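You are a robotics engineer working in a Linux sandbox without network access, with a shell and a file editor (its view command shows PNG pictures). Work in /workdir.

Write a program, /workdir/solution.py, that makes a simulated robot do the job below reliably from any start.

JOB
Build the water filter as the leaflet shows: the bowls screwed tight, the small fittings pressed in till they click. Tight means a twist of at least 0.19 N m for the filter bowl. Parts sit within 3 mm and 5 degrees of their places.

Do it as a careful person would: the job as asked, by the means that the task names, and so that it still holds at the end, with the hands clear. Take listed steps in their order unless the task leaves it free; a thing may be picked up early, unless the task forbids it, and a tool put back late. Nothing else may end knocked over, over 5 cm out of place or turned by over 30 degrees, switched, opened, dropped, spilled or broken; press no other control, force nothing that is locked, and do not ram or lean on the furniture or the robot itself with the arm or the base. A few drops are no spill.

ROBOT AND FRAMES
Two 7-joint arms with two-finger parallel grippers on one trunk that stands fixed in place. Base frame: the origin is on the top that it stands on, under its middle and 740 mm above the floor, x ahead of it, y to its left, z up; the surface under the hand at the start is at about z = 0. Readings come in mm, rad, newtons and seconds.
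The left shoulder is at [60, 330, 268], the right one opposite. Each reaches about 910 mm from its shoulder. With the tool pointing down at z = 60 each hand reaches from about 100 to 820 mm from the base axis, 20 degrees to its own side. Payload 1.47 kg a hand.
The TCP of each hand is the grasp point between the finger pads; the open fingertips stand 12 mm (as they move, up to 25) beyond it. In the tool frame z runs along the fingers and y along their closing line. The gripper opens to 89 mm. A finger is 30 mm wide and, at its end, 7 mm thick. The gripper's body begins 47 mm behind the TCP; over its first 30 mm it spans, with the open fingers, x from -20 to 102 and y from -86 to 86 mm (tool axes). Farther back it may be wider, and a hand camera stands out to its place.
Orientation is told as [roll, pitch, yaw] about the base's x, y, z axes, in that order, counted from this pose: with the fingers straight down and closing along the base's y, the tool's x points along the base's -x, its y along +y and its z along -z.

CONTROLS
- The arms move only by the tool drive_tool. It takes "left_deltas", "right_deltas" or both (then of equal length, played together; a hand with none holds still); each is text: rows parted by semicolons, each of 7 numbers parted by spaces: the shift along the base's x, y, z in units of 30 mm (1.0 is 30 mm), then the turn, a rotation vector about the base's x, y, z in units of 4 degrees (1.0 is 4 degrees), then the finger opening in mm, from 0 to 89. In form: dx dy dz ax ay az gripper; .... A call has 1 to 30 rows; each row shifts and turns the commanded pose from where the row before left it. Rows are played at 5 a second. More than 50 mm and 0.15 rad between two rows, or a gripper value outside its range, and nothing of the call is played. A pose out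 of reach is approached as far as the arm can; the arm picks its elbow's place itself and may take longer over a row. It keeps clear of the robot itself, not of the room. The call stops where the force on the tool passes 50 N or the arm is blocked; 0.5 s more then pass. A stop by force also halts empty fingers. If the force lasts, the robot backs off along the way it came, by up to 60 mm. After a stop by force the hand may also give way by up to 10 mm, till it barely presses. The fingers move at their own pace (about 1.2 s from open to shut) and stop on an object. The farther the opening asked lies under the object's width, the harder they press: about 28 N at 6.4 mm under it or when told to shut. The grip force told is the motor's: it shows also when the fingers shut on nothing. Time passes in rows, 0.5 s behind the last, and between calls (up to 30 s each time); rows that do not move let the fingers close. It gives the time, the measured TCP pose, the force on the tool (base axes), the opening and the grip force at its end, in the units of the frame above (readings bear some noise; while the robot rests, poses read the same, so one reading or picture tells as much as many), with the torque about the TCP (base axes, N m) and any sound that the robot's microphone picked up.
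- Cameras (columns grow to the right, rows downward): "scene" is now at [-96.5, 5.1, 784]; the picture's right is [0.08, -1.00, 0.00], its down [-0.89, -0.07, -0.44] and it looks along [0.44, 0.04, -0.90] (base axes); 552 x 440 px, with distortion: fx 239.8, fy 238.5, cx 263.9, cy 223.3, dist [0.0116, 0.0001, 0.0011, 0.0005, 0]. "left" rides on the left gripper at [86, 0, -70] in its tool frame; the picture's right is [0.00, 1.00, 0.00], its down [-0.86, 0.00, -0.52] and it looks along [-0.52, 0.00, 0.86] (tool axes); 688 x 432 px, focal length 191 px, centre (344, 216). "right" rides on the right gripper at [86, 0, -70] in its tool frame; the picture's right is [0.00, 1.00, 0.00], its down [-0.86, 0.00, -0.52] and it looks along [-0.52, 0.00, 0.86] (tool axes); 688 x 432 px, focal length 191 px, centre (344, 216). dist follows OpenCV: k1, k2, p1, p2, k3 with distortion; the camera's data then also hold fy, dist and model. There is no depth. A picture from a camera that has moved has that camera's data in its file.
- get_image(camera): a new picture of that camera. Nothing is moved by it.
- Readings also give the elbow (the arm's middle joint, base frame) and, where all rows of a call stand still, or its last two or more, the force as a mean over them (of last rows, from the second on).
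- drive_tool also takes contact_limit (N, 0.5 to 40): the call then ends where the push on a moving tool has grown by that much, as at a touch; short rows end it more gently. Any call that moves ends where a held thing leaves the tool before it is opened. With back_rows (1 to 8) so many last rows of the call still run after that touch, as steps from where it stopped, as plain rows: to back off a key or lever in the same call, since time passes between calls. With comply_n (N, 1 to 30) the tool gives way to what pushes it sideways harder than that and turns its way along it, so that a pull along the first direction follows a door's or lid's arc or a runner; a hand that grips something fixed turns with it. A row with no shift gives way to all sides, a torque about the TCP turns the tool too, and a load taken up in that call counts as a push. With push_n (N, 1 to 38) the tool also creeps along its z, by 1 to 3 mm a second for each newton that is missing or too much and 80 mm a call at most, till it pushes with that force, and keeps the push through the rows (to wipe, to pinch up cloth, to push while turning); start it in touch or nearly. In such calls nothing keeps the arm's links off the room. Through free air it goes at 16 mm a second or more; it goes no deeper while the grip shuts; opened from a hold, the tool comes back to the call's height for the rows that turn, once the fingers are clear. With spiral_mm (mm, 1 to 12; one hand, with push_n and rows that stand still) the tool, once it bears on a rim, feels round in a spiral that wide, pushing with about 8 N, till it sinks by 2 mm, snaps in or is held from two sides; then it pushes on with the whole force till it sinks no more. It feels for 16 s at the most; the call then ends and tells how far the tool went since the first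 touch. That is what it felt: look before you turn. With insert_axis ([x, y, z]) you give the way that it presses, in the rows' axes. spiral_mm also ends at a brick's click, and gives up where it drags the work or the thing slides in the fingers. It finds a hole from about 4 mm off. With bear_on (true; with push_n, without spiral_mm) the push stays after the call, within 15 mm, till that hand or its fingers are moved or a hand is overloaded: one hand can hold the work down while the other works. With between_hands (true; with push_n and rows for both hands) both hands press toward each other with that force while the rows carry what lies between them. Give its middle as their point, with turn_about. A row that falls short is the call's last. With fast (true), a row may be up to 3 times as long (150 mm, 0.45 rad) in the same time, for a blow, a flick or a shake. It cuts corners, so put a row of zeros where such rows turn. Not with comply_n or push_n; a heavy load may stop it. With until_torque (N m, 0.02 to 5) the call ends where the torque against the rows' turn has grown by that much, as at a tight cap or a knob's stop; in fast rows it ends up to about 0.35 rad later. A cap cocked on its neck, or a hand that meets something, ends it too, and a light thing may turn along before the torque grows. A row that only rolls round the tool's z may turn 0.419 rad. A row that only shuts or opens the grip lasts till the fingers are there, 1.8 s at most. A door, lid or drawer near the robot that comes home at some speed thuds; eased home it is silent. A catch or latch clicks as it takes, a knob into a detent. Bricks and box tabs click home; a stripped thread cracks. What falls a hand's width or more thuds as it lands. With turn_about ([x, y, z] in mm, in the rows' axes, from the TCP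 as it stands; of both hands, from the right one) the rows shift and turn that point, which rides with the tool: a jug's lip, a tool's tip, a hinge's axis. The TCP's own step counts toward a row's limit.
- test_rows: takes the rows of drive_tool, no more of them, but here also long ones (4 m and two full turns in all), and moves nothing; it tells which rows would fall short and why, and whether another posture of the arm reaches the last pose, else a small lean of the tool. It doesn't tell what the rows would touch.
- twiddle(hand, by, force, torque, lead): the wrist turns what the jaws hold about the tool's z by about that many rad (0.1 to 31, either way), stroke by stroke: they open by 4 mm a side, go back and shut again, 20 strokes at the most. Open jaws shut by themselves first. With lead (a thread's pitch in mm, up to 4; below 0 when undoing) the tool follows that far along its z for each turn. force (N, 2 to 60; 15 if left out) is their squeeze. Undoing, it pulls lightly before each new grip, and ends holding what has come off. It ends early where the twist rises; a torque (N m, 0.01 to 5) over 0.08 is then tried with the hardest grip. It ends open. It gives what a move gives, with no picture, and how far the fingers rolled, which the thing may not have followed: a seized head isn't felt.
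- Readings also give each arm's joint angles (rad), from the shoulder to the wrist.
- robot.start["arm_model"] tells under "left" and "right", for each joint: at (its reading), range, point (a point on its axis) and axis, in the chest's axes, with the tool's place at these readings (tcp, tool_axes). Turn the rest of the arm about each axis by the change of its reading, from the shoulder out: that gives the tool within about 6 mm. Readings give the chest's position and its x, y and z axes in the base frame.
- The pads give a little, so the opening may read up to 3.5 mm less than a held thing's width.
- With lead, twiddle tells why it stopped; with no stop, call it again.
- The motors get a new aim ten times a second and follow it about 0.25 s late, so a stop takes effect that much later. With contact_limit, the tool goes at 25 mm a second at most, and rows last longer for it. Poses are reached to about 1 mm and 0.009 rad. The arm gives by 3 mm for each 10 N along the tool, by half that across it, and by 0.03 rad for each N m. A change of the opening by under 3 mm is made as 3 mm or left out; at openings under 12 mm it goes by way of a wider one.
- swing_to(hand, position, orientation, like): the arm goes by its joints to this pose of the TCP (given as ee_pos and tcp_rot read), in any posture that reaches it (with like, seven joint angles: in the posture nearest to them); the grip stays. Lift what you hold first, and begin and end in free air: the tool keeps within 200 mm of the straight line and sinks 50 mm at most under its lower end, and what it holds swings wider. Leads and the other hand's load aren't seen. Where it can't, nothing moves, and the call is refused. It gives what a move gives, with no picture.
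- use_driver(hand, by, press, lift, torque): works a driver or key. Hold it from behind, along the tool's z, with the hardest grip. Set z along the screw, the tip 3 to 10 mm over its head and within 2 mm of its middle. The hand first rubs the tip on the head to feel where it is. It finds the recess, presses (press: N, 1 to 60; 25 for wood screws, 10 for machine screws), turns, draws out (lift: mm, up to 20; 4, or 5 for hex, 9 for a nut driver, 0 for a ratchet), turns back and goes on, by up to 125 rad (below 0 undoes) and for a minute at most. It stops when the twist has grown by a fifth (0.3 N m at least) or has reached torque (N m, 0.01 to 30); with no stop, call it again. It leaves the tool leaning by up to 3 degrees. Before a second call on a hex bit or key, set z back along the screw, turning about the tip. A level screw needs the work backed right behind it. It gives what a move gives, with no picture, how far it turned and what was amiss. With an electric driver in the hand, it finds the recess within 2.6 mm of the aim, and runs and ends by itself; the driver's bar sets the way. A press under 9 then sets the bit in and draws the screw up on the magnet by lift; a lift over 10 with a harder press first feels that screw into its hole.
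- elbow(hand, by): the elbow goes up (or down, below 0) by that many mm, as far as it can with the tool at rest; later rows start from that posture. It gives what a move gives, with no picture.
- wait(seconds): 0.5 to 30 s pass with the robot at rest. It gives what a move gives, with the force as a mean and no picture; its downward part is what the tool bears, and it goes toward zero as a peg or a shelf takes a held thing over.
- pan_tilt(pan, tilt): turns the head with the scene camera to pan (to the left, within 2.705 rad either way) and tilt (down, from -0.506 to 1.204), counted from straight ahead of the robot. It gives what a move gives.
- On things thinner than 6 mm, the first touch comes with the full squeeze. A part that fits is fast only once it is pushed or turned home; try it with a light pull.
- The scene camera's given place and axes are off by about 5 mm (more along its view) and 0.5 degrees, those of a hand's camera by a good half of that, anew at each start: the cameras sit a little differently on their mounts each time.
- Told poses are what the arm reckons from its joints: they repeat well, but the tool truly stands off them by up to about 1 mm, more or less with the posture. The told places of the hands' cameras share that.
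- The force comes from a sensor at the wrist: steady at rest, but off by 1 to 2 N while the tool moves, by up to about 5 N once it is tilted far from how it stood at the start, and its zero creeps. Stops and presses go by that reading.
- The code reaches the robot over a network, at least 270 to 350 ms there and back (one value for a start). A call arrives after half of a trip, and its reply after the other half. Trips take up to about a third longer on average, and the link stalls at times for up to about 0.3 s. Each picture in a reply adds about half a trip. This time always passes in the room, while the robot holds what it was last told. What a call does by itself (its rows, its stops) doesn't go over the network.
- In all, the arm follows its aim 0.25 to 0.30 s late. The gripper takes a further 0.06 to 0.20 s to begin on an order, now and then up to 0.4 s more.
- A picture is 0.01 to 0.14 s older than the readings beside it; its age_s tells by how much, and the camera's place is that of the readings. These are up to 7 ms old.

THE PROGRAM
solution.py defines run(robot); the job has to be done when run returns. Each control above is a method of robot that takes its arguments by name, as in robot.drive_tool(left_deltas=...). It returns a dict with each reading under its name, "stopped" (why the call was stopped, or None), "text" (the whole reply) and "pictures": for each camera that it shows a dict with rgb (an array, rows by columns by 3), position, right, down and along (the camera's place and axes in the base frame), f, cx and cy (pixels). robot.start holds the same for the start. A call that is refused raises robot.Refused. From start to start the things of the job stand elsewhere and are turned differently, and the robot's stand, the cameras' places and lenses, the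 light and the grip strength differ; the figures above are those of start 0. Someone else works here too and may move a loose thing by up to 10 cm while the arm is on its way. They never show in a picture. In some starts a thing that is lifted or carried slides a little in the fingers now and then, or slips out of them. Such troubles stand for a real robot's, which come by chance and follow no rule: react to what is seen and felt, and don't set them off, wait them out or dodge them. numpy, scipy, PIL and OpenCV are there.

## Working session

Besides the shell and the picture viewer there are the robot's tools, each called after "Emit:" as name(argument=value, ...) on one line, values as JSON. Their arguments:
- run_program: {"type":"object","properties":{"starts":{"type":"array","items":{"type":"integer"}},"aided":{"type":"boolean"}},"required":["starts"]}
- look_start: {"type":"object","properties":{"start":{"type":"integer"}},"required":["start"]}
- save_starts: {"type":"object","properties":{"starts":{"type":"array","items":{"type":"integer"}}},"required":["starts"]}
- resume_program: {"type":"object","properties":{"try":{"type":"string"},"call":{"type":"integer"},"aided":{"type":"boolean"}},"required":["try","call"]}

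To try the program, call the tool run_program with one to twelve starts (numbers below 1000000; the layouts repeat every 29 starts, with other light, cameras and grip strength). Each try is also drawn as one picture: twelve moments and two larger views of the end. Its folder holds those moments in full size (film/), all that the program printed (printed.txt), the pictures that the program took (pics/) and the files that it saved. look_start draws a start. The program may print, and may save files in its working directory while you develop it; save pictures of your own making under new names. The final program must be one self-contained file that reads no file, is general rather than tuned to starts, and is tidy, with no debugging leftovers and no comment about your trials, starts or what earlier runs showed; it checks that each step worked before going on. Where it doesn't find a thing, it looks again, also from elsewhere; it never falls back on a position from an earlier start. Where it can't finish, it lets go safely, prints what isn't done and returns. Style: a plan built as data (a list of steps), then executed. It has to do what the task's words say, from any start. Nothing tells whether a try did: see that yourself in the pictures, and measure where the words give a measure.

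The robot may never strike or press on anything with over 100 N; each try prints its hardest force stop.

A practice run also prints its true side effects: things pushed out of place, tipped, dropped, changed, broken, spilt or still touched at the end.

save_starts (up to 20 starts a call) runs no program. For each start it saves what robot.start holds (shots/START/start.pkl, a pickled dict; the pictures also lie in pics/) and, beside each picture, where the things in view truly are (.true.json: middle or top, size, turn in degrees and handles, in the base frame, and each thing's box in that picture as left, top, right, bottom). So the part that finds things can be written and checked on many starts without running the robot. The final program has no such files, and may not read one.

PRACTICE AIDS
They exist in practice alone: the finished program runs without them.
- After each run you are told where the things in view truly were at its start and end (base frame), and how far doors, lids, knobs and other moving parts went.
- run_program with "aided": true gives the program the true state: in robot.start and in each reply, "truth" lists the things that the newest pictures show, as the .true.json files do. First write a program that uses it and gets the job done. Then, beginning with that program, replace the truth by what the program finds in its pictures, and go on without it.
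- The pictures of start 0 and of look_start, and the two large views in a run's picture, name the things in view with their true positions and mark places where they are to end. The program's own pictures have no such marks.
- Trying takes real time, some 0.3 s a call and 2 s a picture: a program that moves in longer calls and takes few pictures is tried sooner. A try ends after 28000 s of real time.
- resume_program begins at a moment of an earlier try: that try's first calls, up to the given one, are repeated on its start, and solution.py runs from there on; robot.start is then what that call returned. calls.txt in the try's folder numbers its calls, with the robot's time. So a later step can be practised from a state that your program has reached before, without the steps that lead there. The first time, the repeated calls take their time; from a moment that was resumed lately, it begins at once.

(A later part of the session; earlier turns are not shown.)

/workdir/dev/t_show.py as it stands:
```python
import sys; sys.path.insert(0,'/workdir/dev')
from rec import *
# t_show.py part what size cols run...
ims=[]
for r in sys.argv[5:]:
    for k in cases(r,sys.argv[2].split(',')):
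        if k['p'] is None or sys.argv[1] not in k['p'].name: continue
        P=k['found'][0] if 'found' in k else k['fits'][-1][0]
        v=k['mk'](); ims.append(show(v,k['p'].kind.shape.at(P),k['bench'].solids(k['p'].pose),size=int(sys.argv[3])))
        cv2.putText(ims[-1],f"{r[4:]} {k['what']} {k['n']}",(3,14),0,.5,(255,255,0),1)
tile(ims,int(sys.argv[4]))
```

```bash
cd /workdir; awk -F'[][]' '$2>=417 && $2<=790' runs/021_start30/brief.txt | grep -v " round \| sight " | cut -c1-170
```

```text
[417] TROUBLE the right hand has lost what it held
[459] SURVEY 8 base [248.3  36.6   7.9] leaflet True | flow k err[0.5 0.8 0. ] tilt0/0 | inlet  err[-0.3  1.5 -0.7] tilt81/54? | spout err[ 1.3 -0.1 -2.6] tilt9/8 yaw1
[468] INSPECT inlet elbow 3 [-0.2 -1.8 -0.9][-26.1 -16.9   7.9] err[-0.5 -0.4 -1.6] tilt57/54
[468] MOVE inlet elbow left 60>60@90 cam up w 0.0 [334. 328.  10.] -> [377. 371.  10.] via t1044 cpu77
[472]   recheck  0.89/24 [ 0.5 -0.9  0. ][ 0.1 -0.2 -2.7] err[-0.  -1.2 -1.5] tilt57/54
[476]   recheck  0.88/115 [-0.2 -0.4  0.4][-0.6 -1.1  3.3] err[-0.2 -1.6 -1.1] tilt56/54
[518] SURVEY 8 base [247.9  36.7   7.9] leaflet True | flow k err[0.2 1.  0. ] tilt0/0 | inlet  err[-1.3 -0.6  0.2] tilt84/77 | spout err[ 1.4  0.1 -2.7] tilt9/8 yaw2
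[518] MOVE inlet elbow left 8>30@-150 cam up w 39.0 [370. 353.  14.] -> [ 331. -203.   16.] via t1148 cpu96
[526]   recheck  0.83/93 [-0.6  1.1  0.1][-0.2 -0.8 -0.3] err[-1.9  0.5  0.3] tilt83/77
[530]   recheck  0.88/107 [0.1 0.5 0.1][-0.7 -0.6 -1.2] err[-1.9  1.   0.3] tilt83/77
[533]   grip gap 40.4 off [ 0.2 -0.7  0.3] F [0.3 0.  0.6]
[535] TROUBLE the left hand has lost what it held
[568] SURVEY 8 base [247.7  36.3   8. ] leaflet True | flow k err[0.4 0.7 0. ] tilt0/0 | inlet  err[-1.5 -0.7 -2. ] tilt98/102 | spout err[ 1.2 -0.1 -2.9] tilt9/8 yaw1
[568] MOVE inlet elbow right 20>20@-135 cam up w 0.0 [473. 254.  18.] -> [473. 194.  18.] via t1257 cpu123
[573]   recheck  0.70/67 [1.1 0.7 0.1][-0.4  0.  -1.3] err[-0.5  0.  -1.9] tilt98/102
[577]   recheck  0.00/0 [0. 0. 0.][0. 0. 0.] err[-0.5  0.6 -1.1] tilt97/102
[619] SURVEY 8 base [247.9  36.7   8. ] leaflet True | flow k err[0.3 0.9 0. ] tilt0/0 | inlet  err[-1.  -0.6 -2.8] tilt106/112 | spout err[ 0.9  0.1 -2.5] tilt8/8 yaw0
[619] MOVE inlet elbow left 20>20@-135 cam up w 0.0 [478. 201.  17.] -> [478. 141.  17.] via t1382 cpu150
[623]   recheck  0.75/69 [-0.5  0.3 -0. ][-0.  -0.3 -2.1] err[-1.5 -0.3 -2.9] tilt106/112
[627]   recheck  0.00/0 [0. 0. 0.][0. 0. 0.] err[-1.5 -0.3 -2.9] tilt106/112
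[670] SURVEY 8 base [247.8  36.6   8. ] leaflet True | flow k err[0.3 0.9 0. ] tilt0/0 | inlet  err[-0.4  0.4  0.4] tilt97/90? | spout err[ 1.1 -0.2 -2.6] tilt8/8 yaw1
[680] INSPECT inlet elbow 3 [ 1.4 -0.4 -0.7][ 5.8  3.8 -0.9] err[ 1.   0.  -0.3] tilt90/90
[680] MOVE inlet elbow left 38>38@30 cam up w 15.5 [465. 142.   8.] -> [313. 429.   8.] via t1537 cpu175
[692]   recheck  0.75/81 [-2.3 -1.8  0. ][ 0.3  0.1 -1.7] err[-1.4 -1.8 -0.3] tilt90/90
[696]   recheck  0.77/79 [1.  0.9 0. ][-0.5 -0.2  1.6] err[-0.5 -0.8  0.2] tilt83/90
[699]   grip gap 16.0 off [-0.   0.6 -0.2] F [ 1.1 -0.4  0.3]
[703]   in_hand 0.42/71 0.61/61 [2.  0.2 0.9][ 0.   0.3 -0. ] err[-2.6 -1.3  0.2] tilt90/96
[710]   in_hand2 0.45/119 0.45/119 [ 1.6 -0.3 -1.5][ 0.  -0.4  0. ] err[-0.7 -0.9  1.6] tilt90/96
[719]   in_hand 0.35/72 0.47/63 [1.7 0.1 0.2][ 0.  -0.1 -0. ] err[-2.3 -1.7  2.4] tilt90/97
[721]   down [-0.2  0.2  4.6] F [ 0.6 -0.5  0.4] gap 16.0 []
[726]   recheck  0.93/71 [-1.8 -1.7 -0.1][-0.2  0.7 -2.4] err[-2.  -1.5  4.2] tilt91/90
[726] MOVE inlet elbow left 60>30@-15 cam up w 35.5 [311. 428.   8.] -> [248. 321.  10.] via t1631 cpu180
[732]   recheck  0.85/94 [0.3 0.8 0.1][-0.4 -0.1  0.4] err[-1.2 -0.3 -0.2] tilt90/90
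[736]   recheck  0.91/104 [-0.3 -0.3  0. ][-0.4  0.  -0. ] err[-1.6 -0.6 -0.3] tilt90/90
[739]   grip gap 35.6 off [ 0.2 -0.  -0.7] F [ 0.7 -0.5  0.5]
[744]   in_hand 0.88/103 0.88/103 [-0.5  0.   0.5][ 0.   0.6 -0. ] err[-2.1  0.9 -1.8] tilt1/0 yaw0
[747]   in_hand 0.86/105 0.86/105 [-0.8  0.   0.6][-0.   0.1  0. ] err[-2.2  0.3 -2.4] tilt1/1 yaw0
[749]   down [-0.1 -0.  13.1] F [ 0.1 -1.1  1.6] gap 35.6 []
[750]   spiral [-4.1  1.6 -1.4] F [ 0.5 -0.8  1.2] gap 35.6 []
[755]   recheck  0.90/77 [ 0.8 -0.2 -0.3][ 0.8 -0.   0.7] err[-1.5  0.4 -1.8] tilt1/0 yaw1
[755] MOVE inlet elbow right 31>30@0 cam up w 15.5 [248. 322.  10.] -> [269. 179.  42.] final t1688 cpu181
[765]   recheck  0.97/86 [-0.2  1.6 -0.1][-0.1 -0.3  0.6] err[ 0.2  1.6 -0.2] tilt3/0 yaw-0
[769]   recheck  0.93/103 [ 0.3 -0.1 -0.1][ 0.7 -0.  -0.1] err[ 0.5  0.5 -0.9] tilt2/0 yaw-0
[772]   grip gap 16.0 off [ 0.5  0.  -0. ] F [ 0.1 -0.3  0.7]
[776]   in_hand 0.92/90 0.92/90 [ 1.   0.2 -0.5][-0.   1.2  0. ] err[-0.1  0.4  0.2] tilt1/1 yaw0
[779]   in_hand 0.90/87 0.90/87 [ 0.9  0.2 -0.4][-0.   1.3  0. ] err[ 0.3  0.7 -0.6] tilt1/1 yaw-0
[781]   down [0.2 0.5 0.6] F [ 0.7 -0.6  0.6] gap 16.0 []
[782]   press [ 0.1  0.6 -0.8] F [ 0.9 -0.2  0.2] gap 16.0 ['snap']
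[787]   confirm  0.82/57 [-0.1  0.2  0.5][-0.   0.  -0.1] err[-0.7 -0.7  0.7] tilt0/0 yaw-0
[787] MOVE flow knob left 0>0@-103 cam up w 25.5 [351. -20.   8.] -> [ 224. -105.   46.] final t1748 cpu183
```

```bash
cd /workdir; grep -il "crack" runs/021_*/log.txt; grep -h -o "heard: [a-z, ]*" runs/021_*/log.txt | sort | uniq -c; for d in runs/021_*; do echo $d $(grep -c spiral $d/brief.txt) $(grep -c in_hand2 $d/brief.txt) $(grep "stroke" $d/brief.txt | grep True | awk '{print $3"/"$NF}' | tr '\n' ' '); done; grep -h "spiral\| press .*[0-9][0-9]\.[0-9]\] gap" runs/021_*/brief.txt | cut -c1-100; echo; grep -B1 "confirm" runs/021_start57/brief.txt | grep sight | cut -c1-80;  grep -h squeeze -A2 runs/021_*/brief.txt | grep "squeeze\|press" | cut -c1-100
```

```text
      3 heard: snap
     29 heard: snap 
      2 heard: thud 
runs/021_start30 2 2 17.4/-0.25 18.3/-0.3 17.7/-0.17
runs/021_start37 0 2 18.5/-0.15 18.1/-0.28 17.6/-0.24
runs/021_start39 1 0 17.6/-0.13 18.2/-0.25 17.7/-0.08
runs/021_start45 1 1 18.6/0.04 17.7/-0.11 18.4/-0.18
runs/021_start47 0 1 18.6/-0.13 18.4/0.01 17.7/-0.07
runs/021_start50 0 2 17.7/-0.17 18.7/-0.13 18.6/-0.15
runs/021_start55 3 4 18.5/-0.08 18.4/-0.26 17.6/-0.01
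runs/021_start57 3 3 17.5/0.05 18.1/-0.14 18.7/0.02
[750]   spiral [-4.1  1.6 -1.4] F [ 0.5 -0.8  1.2] gap 35.6 []
[857]   spiral [-2.6 -1.9  0.9] F [ 0.4 -0.2  0.4] gap 25.2 ['snap']
[683]   spiral [-2.5 -1.3  0.6] F [ 0.7 -0.1  0.7] gap 25.6 ['snap']
[572]   spiral [-2.7 -0.8  0.2] F [-0.6 -2.   1.4] gap 26.0 ['snap']
[553]   press [-1.9 -2.5 -6.3] F [-7.4  8.  22.6] gap 26.0 ['snap']
[514]   press [-2.6 -1.9 -5.6] F [-6.9  6.3 22.8] gap 25.6 ['snap']
[205]   spiral [ 2.2 -1.  -1.7] F [-0.2  0.6  0.6] gap 34.8 []
[514]   spiral [-0.1 -0.7  0.6] F [0.7 0.3 0.5] gap 36.1 []
[639]   spiral [-1.   1.   1.1] F [-0.1  1.2 -0.5] gap 9.9 []
[97]   spiral [ 2.6  2.9 25.4] F [ 2.4 -1.   8.7] gap 33.9 []
[106]   spiral [8.6 8.9 3.7] F [ 0.4 -0.4  1.6] gap 33.6 []
[611]   spiral [-6.3  1.2  1.2] F [ 0.2 -3.   5.4] gap 25.5 []
[665]   press [ 1.8 -0.5 -8.7] F [-3.8 14.3 24.1] gap 10.1 ['snap']

[72]   sight 0.80/952 [-1.4 -0.8 -0. ][-0.  -0.  -0.1]
[126]   sight 0.81/561 [-0.4  0.9 -0. ][0. 0. 0.]
[158]   sight 0.89/632 [ 2.4  0.  -0. ][0.  0.  0.1]
[187]   sight 0.77/204 [-0.5  0.3 -0. ][-0.  -0.  -0.1]
[259]   sight 0.66/474 [-1.  -1.4 -0. ][ 0. -0. -0.]
[331]   sight 0.76/418 [ 1.7  1.3 -0. ][-0.  0.  0.]
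[423]   sight 0.75/610 [-0.6 -0.7 -0. ][-0.   0.  -0.2]
[583]   sight 0.85/377 [-1.5 -0.5 -0. ][0. 0. 0.]
[617]   sight 0.83/251 [ 5.3  1.8 -0. ][-0.  -0.  -0.4]
[654]   sight 0.68/429 [-0.2  0.4  0. ][-0.   0.  -0.2]
[670]   sight 0.68/451 [-0.5 -0.5 -0. ][-0.  0. -0.]
[913]   squeeze [-0.1 -0.5  1.6] F [ 0.2 -0.7  1. ] M [14.  4. -2.] gap 10.0 []
[914]   press [ 1.  -0.4  0. ] F [2.6 0.5 1.4] gap 10.0 ['snap']
[566]   squeeze [-0.4  0.2  2. ] F [-1.  -0.2 -0.4] M [-15.  -4.  -1.] gap 9.9 []
[567]   press [ 0.7  0.7 -0.2] F [-1.4  1.2  0.2] gap 9.9 ['snap']
[740]   squeeze [-0.1  0.   1.7] F [0.2 0.  0.2] M [ -4. -18.  -2.] gap 10.1 []
[741]   press [ 0.7 -0.2 -0.1] F [-0.4  1.3  1. ] gap 10.1 ['snap']
[622]   squeeze [-0.4  0.4  1.6] F [-1.  -0.7  0.3] M [ 9. 10. -1.] gap 9.9 []
[623]   press [ 0.4  0.5 -0.3] F [-0.7  2.6  1.9] gap 9.9 ['snap']
[607]   squeeze [ 0.5 -0.1  2.1] F [0.  0.4 2.1] M [1. 4. 1.] gap 10.0 []
[608]   press [1.2 0.6 0.7] F [2.  1.  0.5] gap 10.0 ['snap']
[568]   squeeze [-0.7 -0.   2.7] F [-1.7 -1.5  2.4] M [12.  9. -2.] gap 9.9 []
[569]   press [ 0.7 -0.2  1.2] F [0.6 0.4 1.2] gap 9.9 ['snap']
[653]   squeeze [-0.2  0.1  1.4] F [-1.4  0.5 -0.5] M [ -7. -23.   1.] gap 9.9 []
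[654]   press [ 1.3  0.6 -0.3] F [ 0.8  1.3 -0.4] gap 9.9 ['snap']
[663]   squeeze [ 0.2 -0.5  1.2] F [-2.   0.6 -0.3] M [-12.  20.  -1.] gap 10.1 []
[664]   press [ 0.9 -0.7 -0.2] F [-1.   2.1 -1.3] gap 10.1 []
[665]   press [ 1.8 -0.5 -8.7] F [-3.8 14.3 24.1] gap 10.1 ['snap']
```

```bash
cd /workdir; OMP_NUM_THREADS=1 python3 dev/t_show.py knob recheck 260 6 021_start37 021_start50 021_start55; python3 - <<'E'
import cv2,numpy as np,glob
a=cv2.imread('/tmp/m.png'); f=sorted(glob.glob('/workdir/runs/021_start37/film/*')); print(f[-3:])
b=cv2.imread('/workdir/runs/021_start37/film.png'); print(b.shape)
b=b[b.shape[0]*11//20:]; b=cv2.resize(b,(a.shape[1],b.shape[0]*a.shape[1]//b.shape[1]))
cv2.imwrite('/tmp/m.png',np.vstack([a,b]))
E
```

```text
['/workdir/runs/021_start37/film/09_912s.png', '/workdir/runs/021_start37/film/10_1071s.png', '/workdir/runs/021_start37/film/11_1240s.png']
(1000, 1280, 3)
```

View /tmp/m.png

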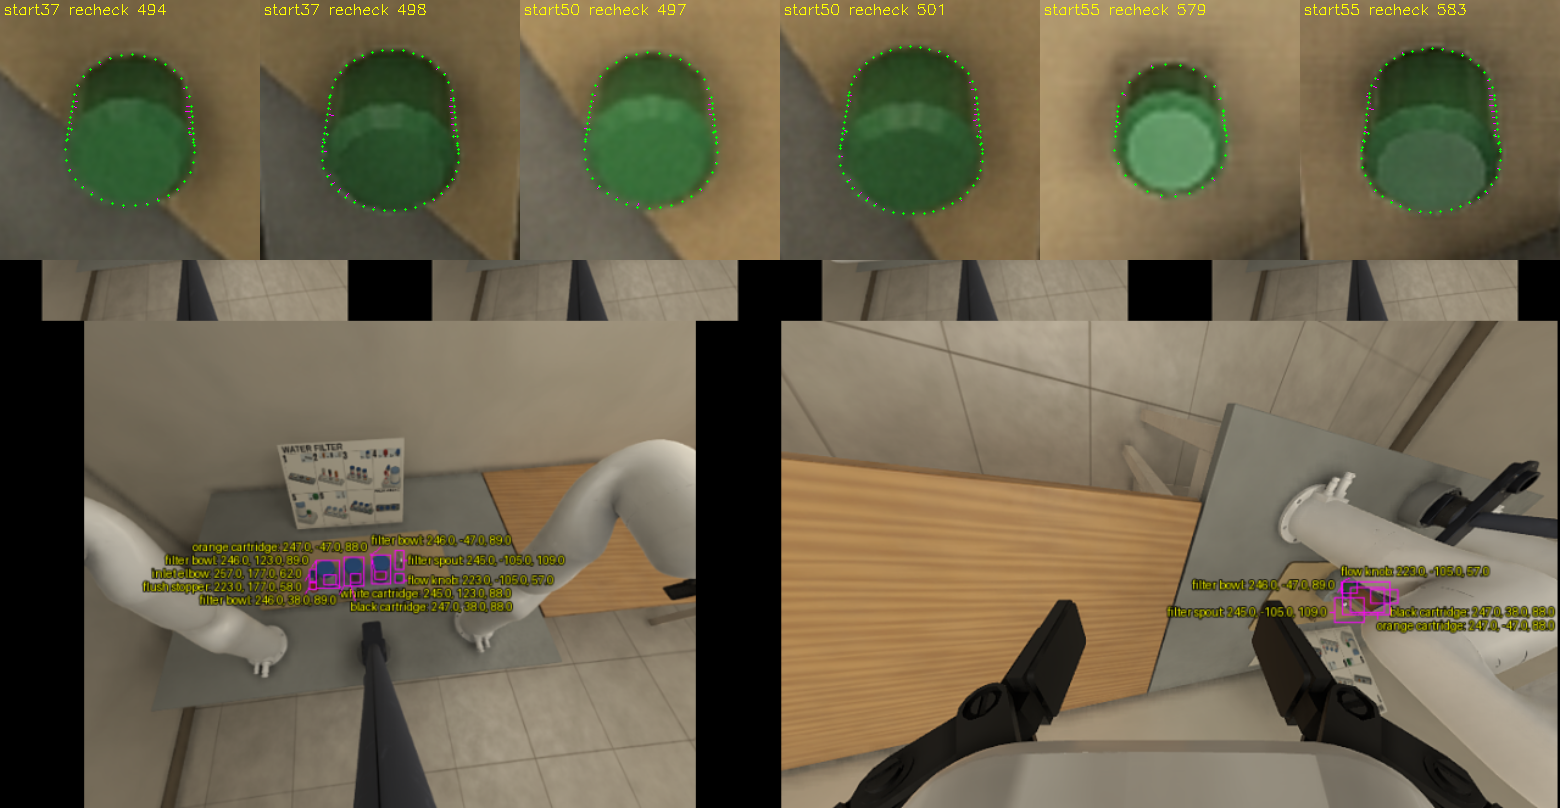

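```bash
cd /workdir; for d in runs/021_*; do echo == $d; awk '/MOVE/{on=($0~/flow knob/)} /INSPECT/{on=0} on' $d/brief.txt | grep -v "round\|grip\|confirm" | grep "MOVE\|in_hand\|down\|spiral\|press" | tail -5 | cut -c1-120; done;  OMP_NUM_THREADS=1 python3 dev/t_show.py knob in_hand 260 6 021_start39 021_start50 021_start57
```

```text
== runs/021_start30
[834] MOVE flow knob right 0>0@-111 cam up w 25.5 [412.  22.   8.] -> [ 227. -103.   46.] final t1840 cpu198
[851]   in_hand 0.93/38 0.93/38 [ 1.4  0.1 -1.2][-0. -1. -0.] err[-0.1 -1.   1.6] tilt1/1
[854]   in_hand 0.93/38 0.93/38 [ 1.  -0.  -0.8][ 0.  -0.8  0. ] err[ 0.2 -1.   0.5] tilt0/1
[856]   down [-1.4 -0.7  9.5] F [0.4 0.2 0.5] gap 25.2 []
[857]   spiral [-2.6 -1.9  0.9] F [ 0.4 -0.2  0.4] gap 25.2 ['snap']
== runs/021_start37
[490] MOVE flow knob left 0>0@76 cam low w 25.5 [424.  13.   8.] -> [ 224. -104.   46.] final t1068 cpu56
[505]   in_hand 0.90/37 0.90/37 [ 0.4  0.  -0.5][-0.  -0.9 -0. ] err[-1.  -0.9  1. ] tilt1/0
[508]   in_hand 0.93/37 0.93/37 [ 0.4  0.  -0.3][-0.  -0.8 -0. ] err[-0.8 -0.8  1. ] tilt0/1
[510]   down [-2.  -1.1  2. ] F [-3.8 -1.7  1.9] gap 25.5 []
[511]   press [-2.3 -1.5 -4.9] F [-3.3 -2.4  0.6] gap 25.5 ['snap']
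== runs/021_start39
[660] MOVE flow knob right 0>0@-84 cam low w 25.5 [360. 255.   8.] -> [ 224. -104.   46.] final t1350 cpu84
[677]   in_hand 0.93/40 0.93/40 [ 0.5 -0.1  0.1][-0. -1.  0.] err[-0.5 -1.6  1. ] tilt1/0
[680]   in_hand 0.91/41 0.91/41 [0.7 0.1 0. ][-0.  -1.1 -0. ] err[-0.7 -1.2  0.4] tilt0/1
[682]   down [-0.8  0.5 12.2] F [ 0.1 -0.5  0.5] gap 25.6 []
[683]   spiral [-2.5 -1.3  0.6] F [ 0.7 -0.1  0.7] gap 25.6 ['snap']
== runs/021_start45
[550] MOVE flow knob left 0>0@-38 cam up w 25.5 [368. 191.   8.] -> [224. -56.  46.] final t1219 cpu81
[566]   in_hand 0.83/43 0.83/43 [ 0.3  0.1 -0.2][-0.  -0.9 -0. ] err[-0.1 -0.9  0.2] tilt1/0
[569]   in_hand 0.80/43 0.80/43 [ 0.5 -0.1 -0.1][ 0. -1.  0.] err[ 0.2 -1.3  0.3] tilt0/1
[571]   down [-1.5 -0.6  8. ] F [-3.  -1.6  0. ] gap 26.0 []
[572]   spiral [-2.7 -0.8  0.2] F [-0.6 -2.   1.4] gap 26.0 ['snap']
== runs/021_start47
[530] MOVE flow knob left 0>0@127 cam low w 25.5 [327. 189.   8.] -> [ 222. -104.   46.] final t1173 cpu72
[547]   in_hand 0.85/43 0.85/43 [-0.8  0.2  0.5][-0.  -0.8 -0. ] err[-0.4 -1.2 -0.2] tilt1/0
[550]   in_hand 0.91/43 0.91/43 [-0.5  0.   0.4][ 0.  -0.9  0. ] err[-0.4 -1.   0.2] tilt0/0
[552]   down [-0.9 -0.9  1.4] F [-2.4  0.1  1.3] gap 26.0 []
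[553]   press [-1.9 -2.5 -6.3] F [-7.4  8.  22.6] gap 26.0 ['snap']
== runs/021_start50
[492] MOVE flow knob left 0>0@-72 cam low w 25.5 [374.  71.   8.] -> [ 176. -155.   46.] final t1062 cpu60
[508]   in_hand 0.91/42 0.91/42 [ 0.2 -0.  -0.6][-0.  -1.1  0. ] err[-0.9 -1.   0.5] tilt1/0
[511]   in_hand 0.82/42 0.82/42 [ 0.2  0.  -0.6][-0.  -1.2 -0. ] err[-0.3 -0.9  0.6] tilt0/1
[513]   down [-1.6 -0.7  1.8] F [-3.  -3.1  1.7] gap 25.6 []
[514]   press [-2.6 -1.9 -5.6] F [-6.9  6.3 22.8] gap 25.6 ['snap']
== runs/021_start55
[574] MOVE flow knob left 0>0@102 cam up w 25.5 [338. 137.   8.] -> [ 224. -104.   46.] final t1238 cpu104
[590]   in_hand 0.93/37 0.93/37 [ 0.6 -0.  -1.1][-0. -1. -0.] err[-0.7 -1.   1.7] tilt1/0
[593]   in_hand 0.88/37 0.88/37 [ 0.7 -0.  -1.1][-0. -1.  0.] err[ 0.  -2.   1.3] tilt0/1
[595]   down [-1.5 -0.8  2.4] F [-3.8  0.4  2.1] gap 25.3 []
[596]   press [-2.  -1.1  0.6] F [-3.5 -2.4  0. ] gap 25.3 ['snap']
== runs/021_start57
[605]   in_hand 0.87/43 0.87/43 [-0.1  0.   0.2][ 0. -1. -0.] err[-0.1 -0.6 -0.3] tilt1/0
[608]   in_hand 0.89/43 0.89/43 [ 0.2  0.1 -0.1][-0. -1. -0.] err[-0.7 -0.3  0.2] tilt0/1
[610]   down [-1.5 -0.5  7.1] F [-2.8  0.2 -0.9] gap 25.5 []
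[611]   spiral [-6.3  1.2  1.2] F [ 0.2 -3.   5.4] gap 25.5 []
[612]   press [-6.7  0.4 -3.7] F [-1.8 -1.6 -3.1] gap 25.5 ['snap']
```

View /tmp/m.png

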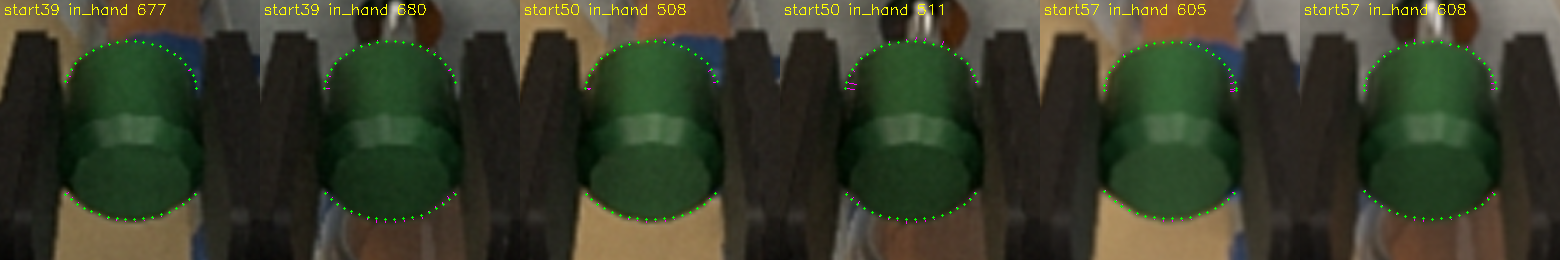

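```bash
cd /workdir; python3 - <<'E'
import re,glob,collections,numpy as np
np.set_printoptions(precision=1,suppress=True)
D=collections.defaultdict(list)
for f in glob.glob('runs/021_*/brief.txt'):
    for l in open(f):
        if 'MOVE' in l: m=re.search(r'MOVE (.*?) (left|right) ',l); name=m[1]+(' final' if 'final' in l else ' holder' if re.search(r'10\.\] via',l) else ' via')
        m=re.search(r'(down|press) \[(.*?)\] F \[(.*?)\]',l)
        if m: D[name,m[1]].append(np.r_[np.array(m[2].split(),float),np.array(m[3].split(),float)])
for k,v in sorted(D.items()): v=np.array(v); print(k,len(v),np.median(v,0),'sd',v.std(0)[:3])
E
awk -F'[][]' '$2>=72 && $2<=126' runs/021_start57/brief.txt | grep -v " round \| sight " | cut -c1-150;  awk '$1>=94 && $1<=107 && $1 ~ /^[0-9]+$/' runs/021_start57/log.txt | grep drive | cut -c1-400
```

```text
('black cartridge final', 'down') 8 [ 0.3  0.2 -0.2  0.  -0.3  0.7] sd [0.2 0.4 5.2]
('bowl final', 'down') 24 [-0.2 -0.1 -0.5  0.1 -0.2  0.8] sd [0.7 0.4 0.6]
('bowl via', 'down') 1 [ 0.2 -0.1 -0.2 -0.6 -0.3  0.4] sd [0. 0. 0.]
('flow knob final', 'down') 8 [-1.5 -0.7  4.8 -2.9 -0.2  0.9] sd [0.4 0.5 3.9]
('flow knob final', 'press') 5 [-2.3 -1.5 -4.9 -3.5 -1.6  0.6] sd [1.8 1.  2.4]
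('flush stopper final', 'down') 10 [-0.1  0.2  1.  -0.3  0.   1.9] sd [1.  0.3 0.5]
('flush stopper final', 'press') 13 [-0.1  0.4 -0.5 -0.3 -0.6  2. ] sd [1.1 0.4 1.2]
('flush stopper via', 'down') 5 [ 0.1  0.3 -0.2 -0.5  0.1  0.4] sd [0.5 0.4 0.5]
('inlet elbow final', 'down') 9 [-0.1  0.2  0.6 -0.2 -0.3  1.4] sd [0.4 0.4 0.4]
('inlet elbow final', 'press') 10 [-0.1 -0.1 -0.8  0.1 -0.3  0.4] sd [0.3 0.4 0.4]
('inlet elbow holder', 'down') 3 [ 0.   0.8 -0.4  0.1  2.1  1.6] sd [0.1 0.4 6.5]
('inlet elbow via', 'down') 12 [ 0.3  0.3 -0.2  0.3  0.   0.9] sd [0.3 0.3 3.5]
('orange cartridge final', 'down') 8 [ 0.2 -0.3 -0.3 -0.1 -0.3  0.1] sd [0.3 0.5 0.4]
('orange cartridge via', 'down') 1 [-0.3 -0.2  0.6  0.5  0.   0.5] sd [0. 0. 0.]
('spout final', 'down') 8 [ 0.3 -0.2  0.1  0.1 -0.2  0.6] sd [0.4 0.5 3.2]
('spout final', 'press') 9 [ 0.9 -0.2 -0.2 -0.4  1.3  1. ] sd [0.4 0.5 2.8]
('white cartridge final', 'down') 10 [ 0.3  0.2  1.2  0.2 -0.6  1.1] sd [1.1 1.5 9.6]
('white cartridge via', 'down') 1 [ 0.3 -0.6  0.3  0.3  0.5  0.5] sd [0. 0. 0.]
[72]   confirm  0.94/78 [ 0.5  0.5 -1.1][-0.  -0.1  0. ] err[-1.7 -1.1 -1. ] tilt0/0
[72] MOVE white cartridge right 30>30@60 cam up w 35.0 [ 227. -180.    8.] -> [244. 122.  52.] final t153 cpu26
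[77]   recheck  0.93/100 [-0.5  0.2  0.4][ 0.6 -0.4 -0.6] err[-1.2 -0.   0.6] tilt1/0
[81]   recheck  0.95/117 [-0.1 -0.1  0.6][-0.1  0.  -0.5] err[-1.4 -0.1  0.7] tilt0/0
[84]   grip gap 33.9 off [-0.3 -0.  -0.1] F [ 0.5 -0.4  0.6]
[88]   in_hand 0.88/73 0.88/73 [ 1.6 -0.2 -0.2][-0.1  0.7 -0. ] err[-1.8 -1.2  1.6] tilt1/0
[91]   in_hand 0.64/33 0.64/33 [ 2.9 -0.2 -0.5][0.  1.3 0. ] err[-2.7 -2.5  3.2] tilt1/1
[91]   in_hand 0.64/33 0.92/90 [11.8  0.4 -3.6][-0.1  3.7 -0. ] err[-6.3 -7.6 10.2] tilt3/1
[94]   in_hand 0.74/40 0.74/40 [ 5.2 -0.1 -1.4][-0.   2.9 -0. ] err[ -8.4 -10.9  12.3] tilt3/3
[96]   down [ 1.9  2.6 25.9] F [ 0.5 -0.4 -0.1] gap 33.9 []
[97]   spiral [ 2.6  2.9 25.4] F [ 2.4 -1.   8.7] gap 33.9 []
[100]   in_hand 0.43/44 0.43/44 [-3.3  1.6 -1.2][-0.   1.9  0. ] err[-7.8 -6.5  7.6] tilt2/7
[100]   in_hand 0.43/44 0.77/83 [ 1.6 -0.9 -2.1][ 0.  16.8 -0. ] err[ -7.6 -11.2  10.4] tilt17/7
[103]   in_hand 0.45/53 0.45/53 [-0.4 -0.2  0.1][-0.  -0.3 -0. ] err[ -8.  -12.9   6.9] tilt1/10
[105]   down [ 3.1  3.9 22.6] F [ 0.4 -0.7 -0.3] gap 33.6 []
[106]   spiral [8.6 8.9 3.7] F [ 0.4 -0.4  1.6] gap 33.6 []
[109]   in_hand 0.21/69 0.21/69 [-2.4 -1.   1.4][ 0.  -1.5 -0. ] err[-10.  -18.4   3.4] tilt3/15
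[113]   in_hand2 0.22/86 0.59/118 [-17.   -0.5   1.1][-0.2  7.7 -0. ] err[-3.3 -5.4  1.7] tilt6/15
[119]   in_hand 0.48/68 0.48/68 [-2.4  0.4 -1.1][-0.1  0.4 -0. ] err[-2.5 -3.6  2.4] tilt1/10
[121]   down [ 0.9 -1.9  3.9] F [-0.6 -3.4  1.6] gap 33.6 []
[126]   confirm  0.82/58 [-0.1  0.   0.8][ 0.1 -0.1  0. ] err[-2.5 -0.7  0.9] tilt0/0
[126] MOVE orange cartridge left 0>0@175 cam up w 35.0 [ 198. -254.    8.] -> [243. -47.  52.] final t269 cpu31
95 t197 drive_tool right  rows2 g0.00 p[251.4 134.5 115.7] r[ 0.3 26.3 60.2] F[ 0.2 -0.9 11.6] M[-0.14, 0.21, -0.05] gap33.9/28.5 
96 t199 drive_tool right {'contact_limit': 9.0} rows21 g0.00 p[252.7 136.6 113.5] r[ 0.2 26.  60.4] F[ 0.5 -0.4 -0.1] M[0.08, 0.06, -0.04] gap33.9/27.5 stopped in row 6 (right hand): the force on the tool changed by as much as was asked; the commanded pose now lies on the row's line, as far along as the tool got
97 t217 drive_tool right {'push_n': 9, 'spiral_mm': 4, 'insert_axis': [0, 0, -1]} rows1 g0.00 p[253.4 136.9 113. ] r[ 0.1 26.  60.9] F[ 2.4 -1.   8.7] M[-0.04, 0.08, -0.02] gap33.9/27.9 the right tool went since the first touch: [0.0, -0.4, 0.0]
98 t218 drive_tool right {'contact_limit': 20.0} rows4 g0.00 p[250.6 135.9 124.1] r[ 0.5 26.1 60.2] F[ 0.8 -0.6  0. ] M[0.11, 0.11, -0.07] gap33.9/27.8 
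101 t222 drive_tool right  rows4 g0.00 p[249.9 136.  116.4] r[-0.1  9.4 59.9] F[-0.1 -0.6  3.5] M[0.03, 0.14, -0.01] gap33.9/27.7 
104 t226 drive_tool right  rows2 g0.00 p[250.2 136.1 116.2] r[-0.1  9.5 60.3] F[-1.5 -2.7  8.2] M[-0.08, 0.18, -0.01] gap33.9/28.0 
105 t228 drive_tool right {'contact_limit': 9.0} rows20 g0.00 p[253.2 139.8 111.4] r[-0.1  9.  60.4] F[ 0.4 -0.7 -0.3] M[0.11, 0.06, -0.02] gap33.6/28.1 stopped in row 7 (right hand): the force on the tool changed by as much as was asked; the commanded pose now lies on the row's line, as far along as the tool got
106 t236 drive_tool right {'push_n': 9, 'spiral_mm': 4, 'insert_axis': [0, 0, -1]} rows1 g0.00 p[258.7 144.8  92.5] r[ 0.5  7.6 60.5] F[ 0.4 -0.4  1.6] M[0.06, 0.09, 0.0] gap33.6/27.5 the right tool went since the first touch: [5.2, 3.6, -14.7] || stopped in row 1 (right hand): it sank and bears again, or is held from two sides; the commanded pose is now the measured one
107 t239 drive_tool right {'contact_limit': 20.0} rows10 g0.00 p[259.2 144.5 129.1] r[ 0.5  7.6 60.6] F[ 0.9 -0.6 -0.1] M[0.09, 0.12, -0.02] gap33.6/28.1 
```

```bash
cd /workdir; OMP_NUM_THREADS=1 python3 dev/t_show.py white in_hand 330 5 021_start57; awk '$1>=85 && $1<=94 && $1 ~ /^[0-9]+$/' runs/021_start57/log.txt | cut -c1-150
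```

```text
85 t181 drive_tool right {'contact_limit': 12.0} rows4 g0.00 p[ 229.7 -176.2   68.5] r[-0.2 30.  57. ] F[ 0.3 -0.3 -0.3] M[0.05, 0.04, -0.03] gap33.9/
86 t186 drive_tool right  rows19 g0.00 p[246.9 126.6 200.9] r[ 0. 30. 60.] F[ 0.8 -0.3 -0.2] M[0.06, 0.09, -0.04] gap33.9/27.3 
87 t187 wait  {'seconds': 0.5} 
88 t0 get_image  {'camera': 'right'} 
89 t190 drive_tool right  rows7 g0.00 p[246.6 127.6 120.6] r[-0.1 29.3 60. ] F[ 0.5 -0.1  0.3] M[0.08, 0.03, -0.03] gap33.9/28.3 
90 t191 wait  {'seconds': 0.5} 
91 t0 get_image  {'camera': 'right'} 
92 t194 drive_tool right  rows2 g0.00 p[251.2 134.7 115.6] r[-0.1 26.7 60. ] F[-0.9 -2.   7.1] M[-0.06, 0.17, -0.05] gap33.9/27.4 
93 t195 wait  {'seconds': 0.5} 
94 t0 get_image  {'camera': 'right'} 
```

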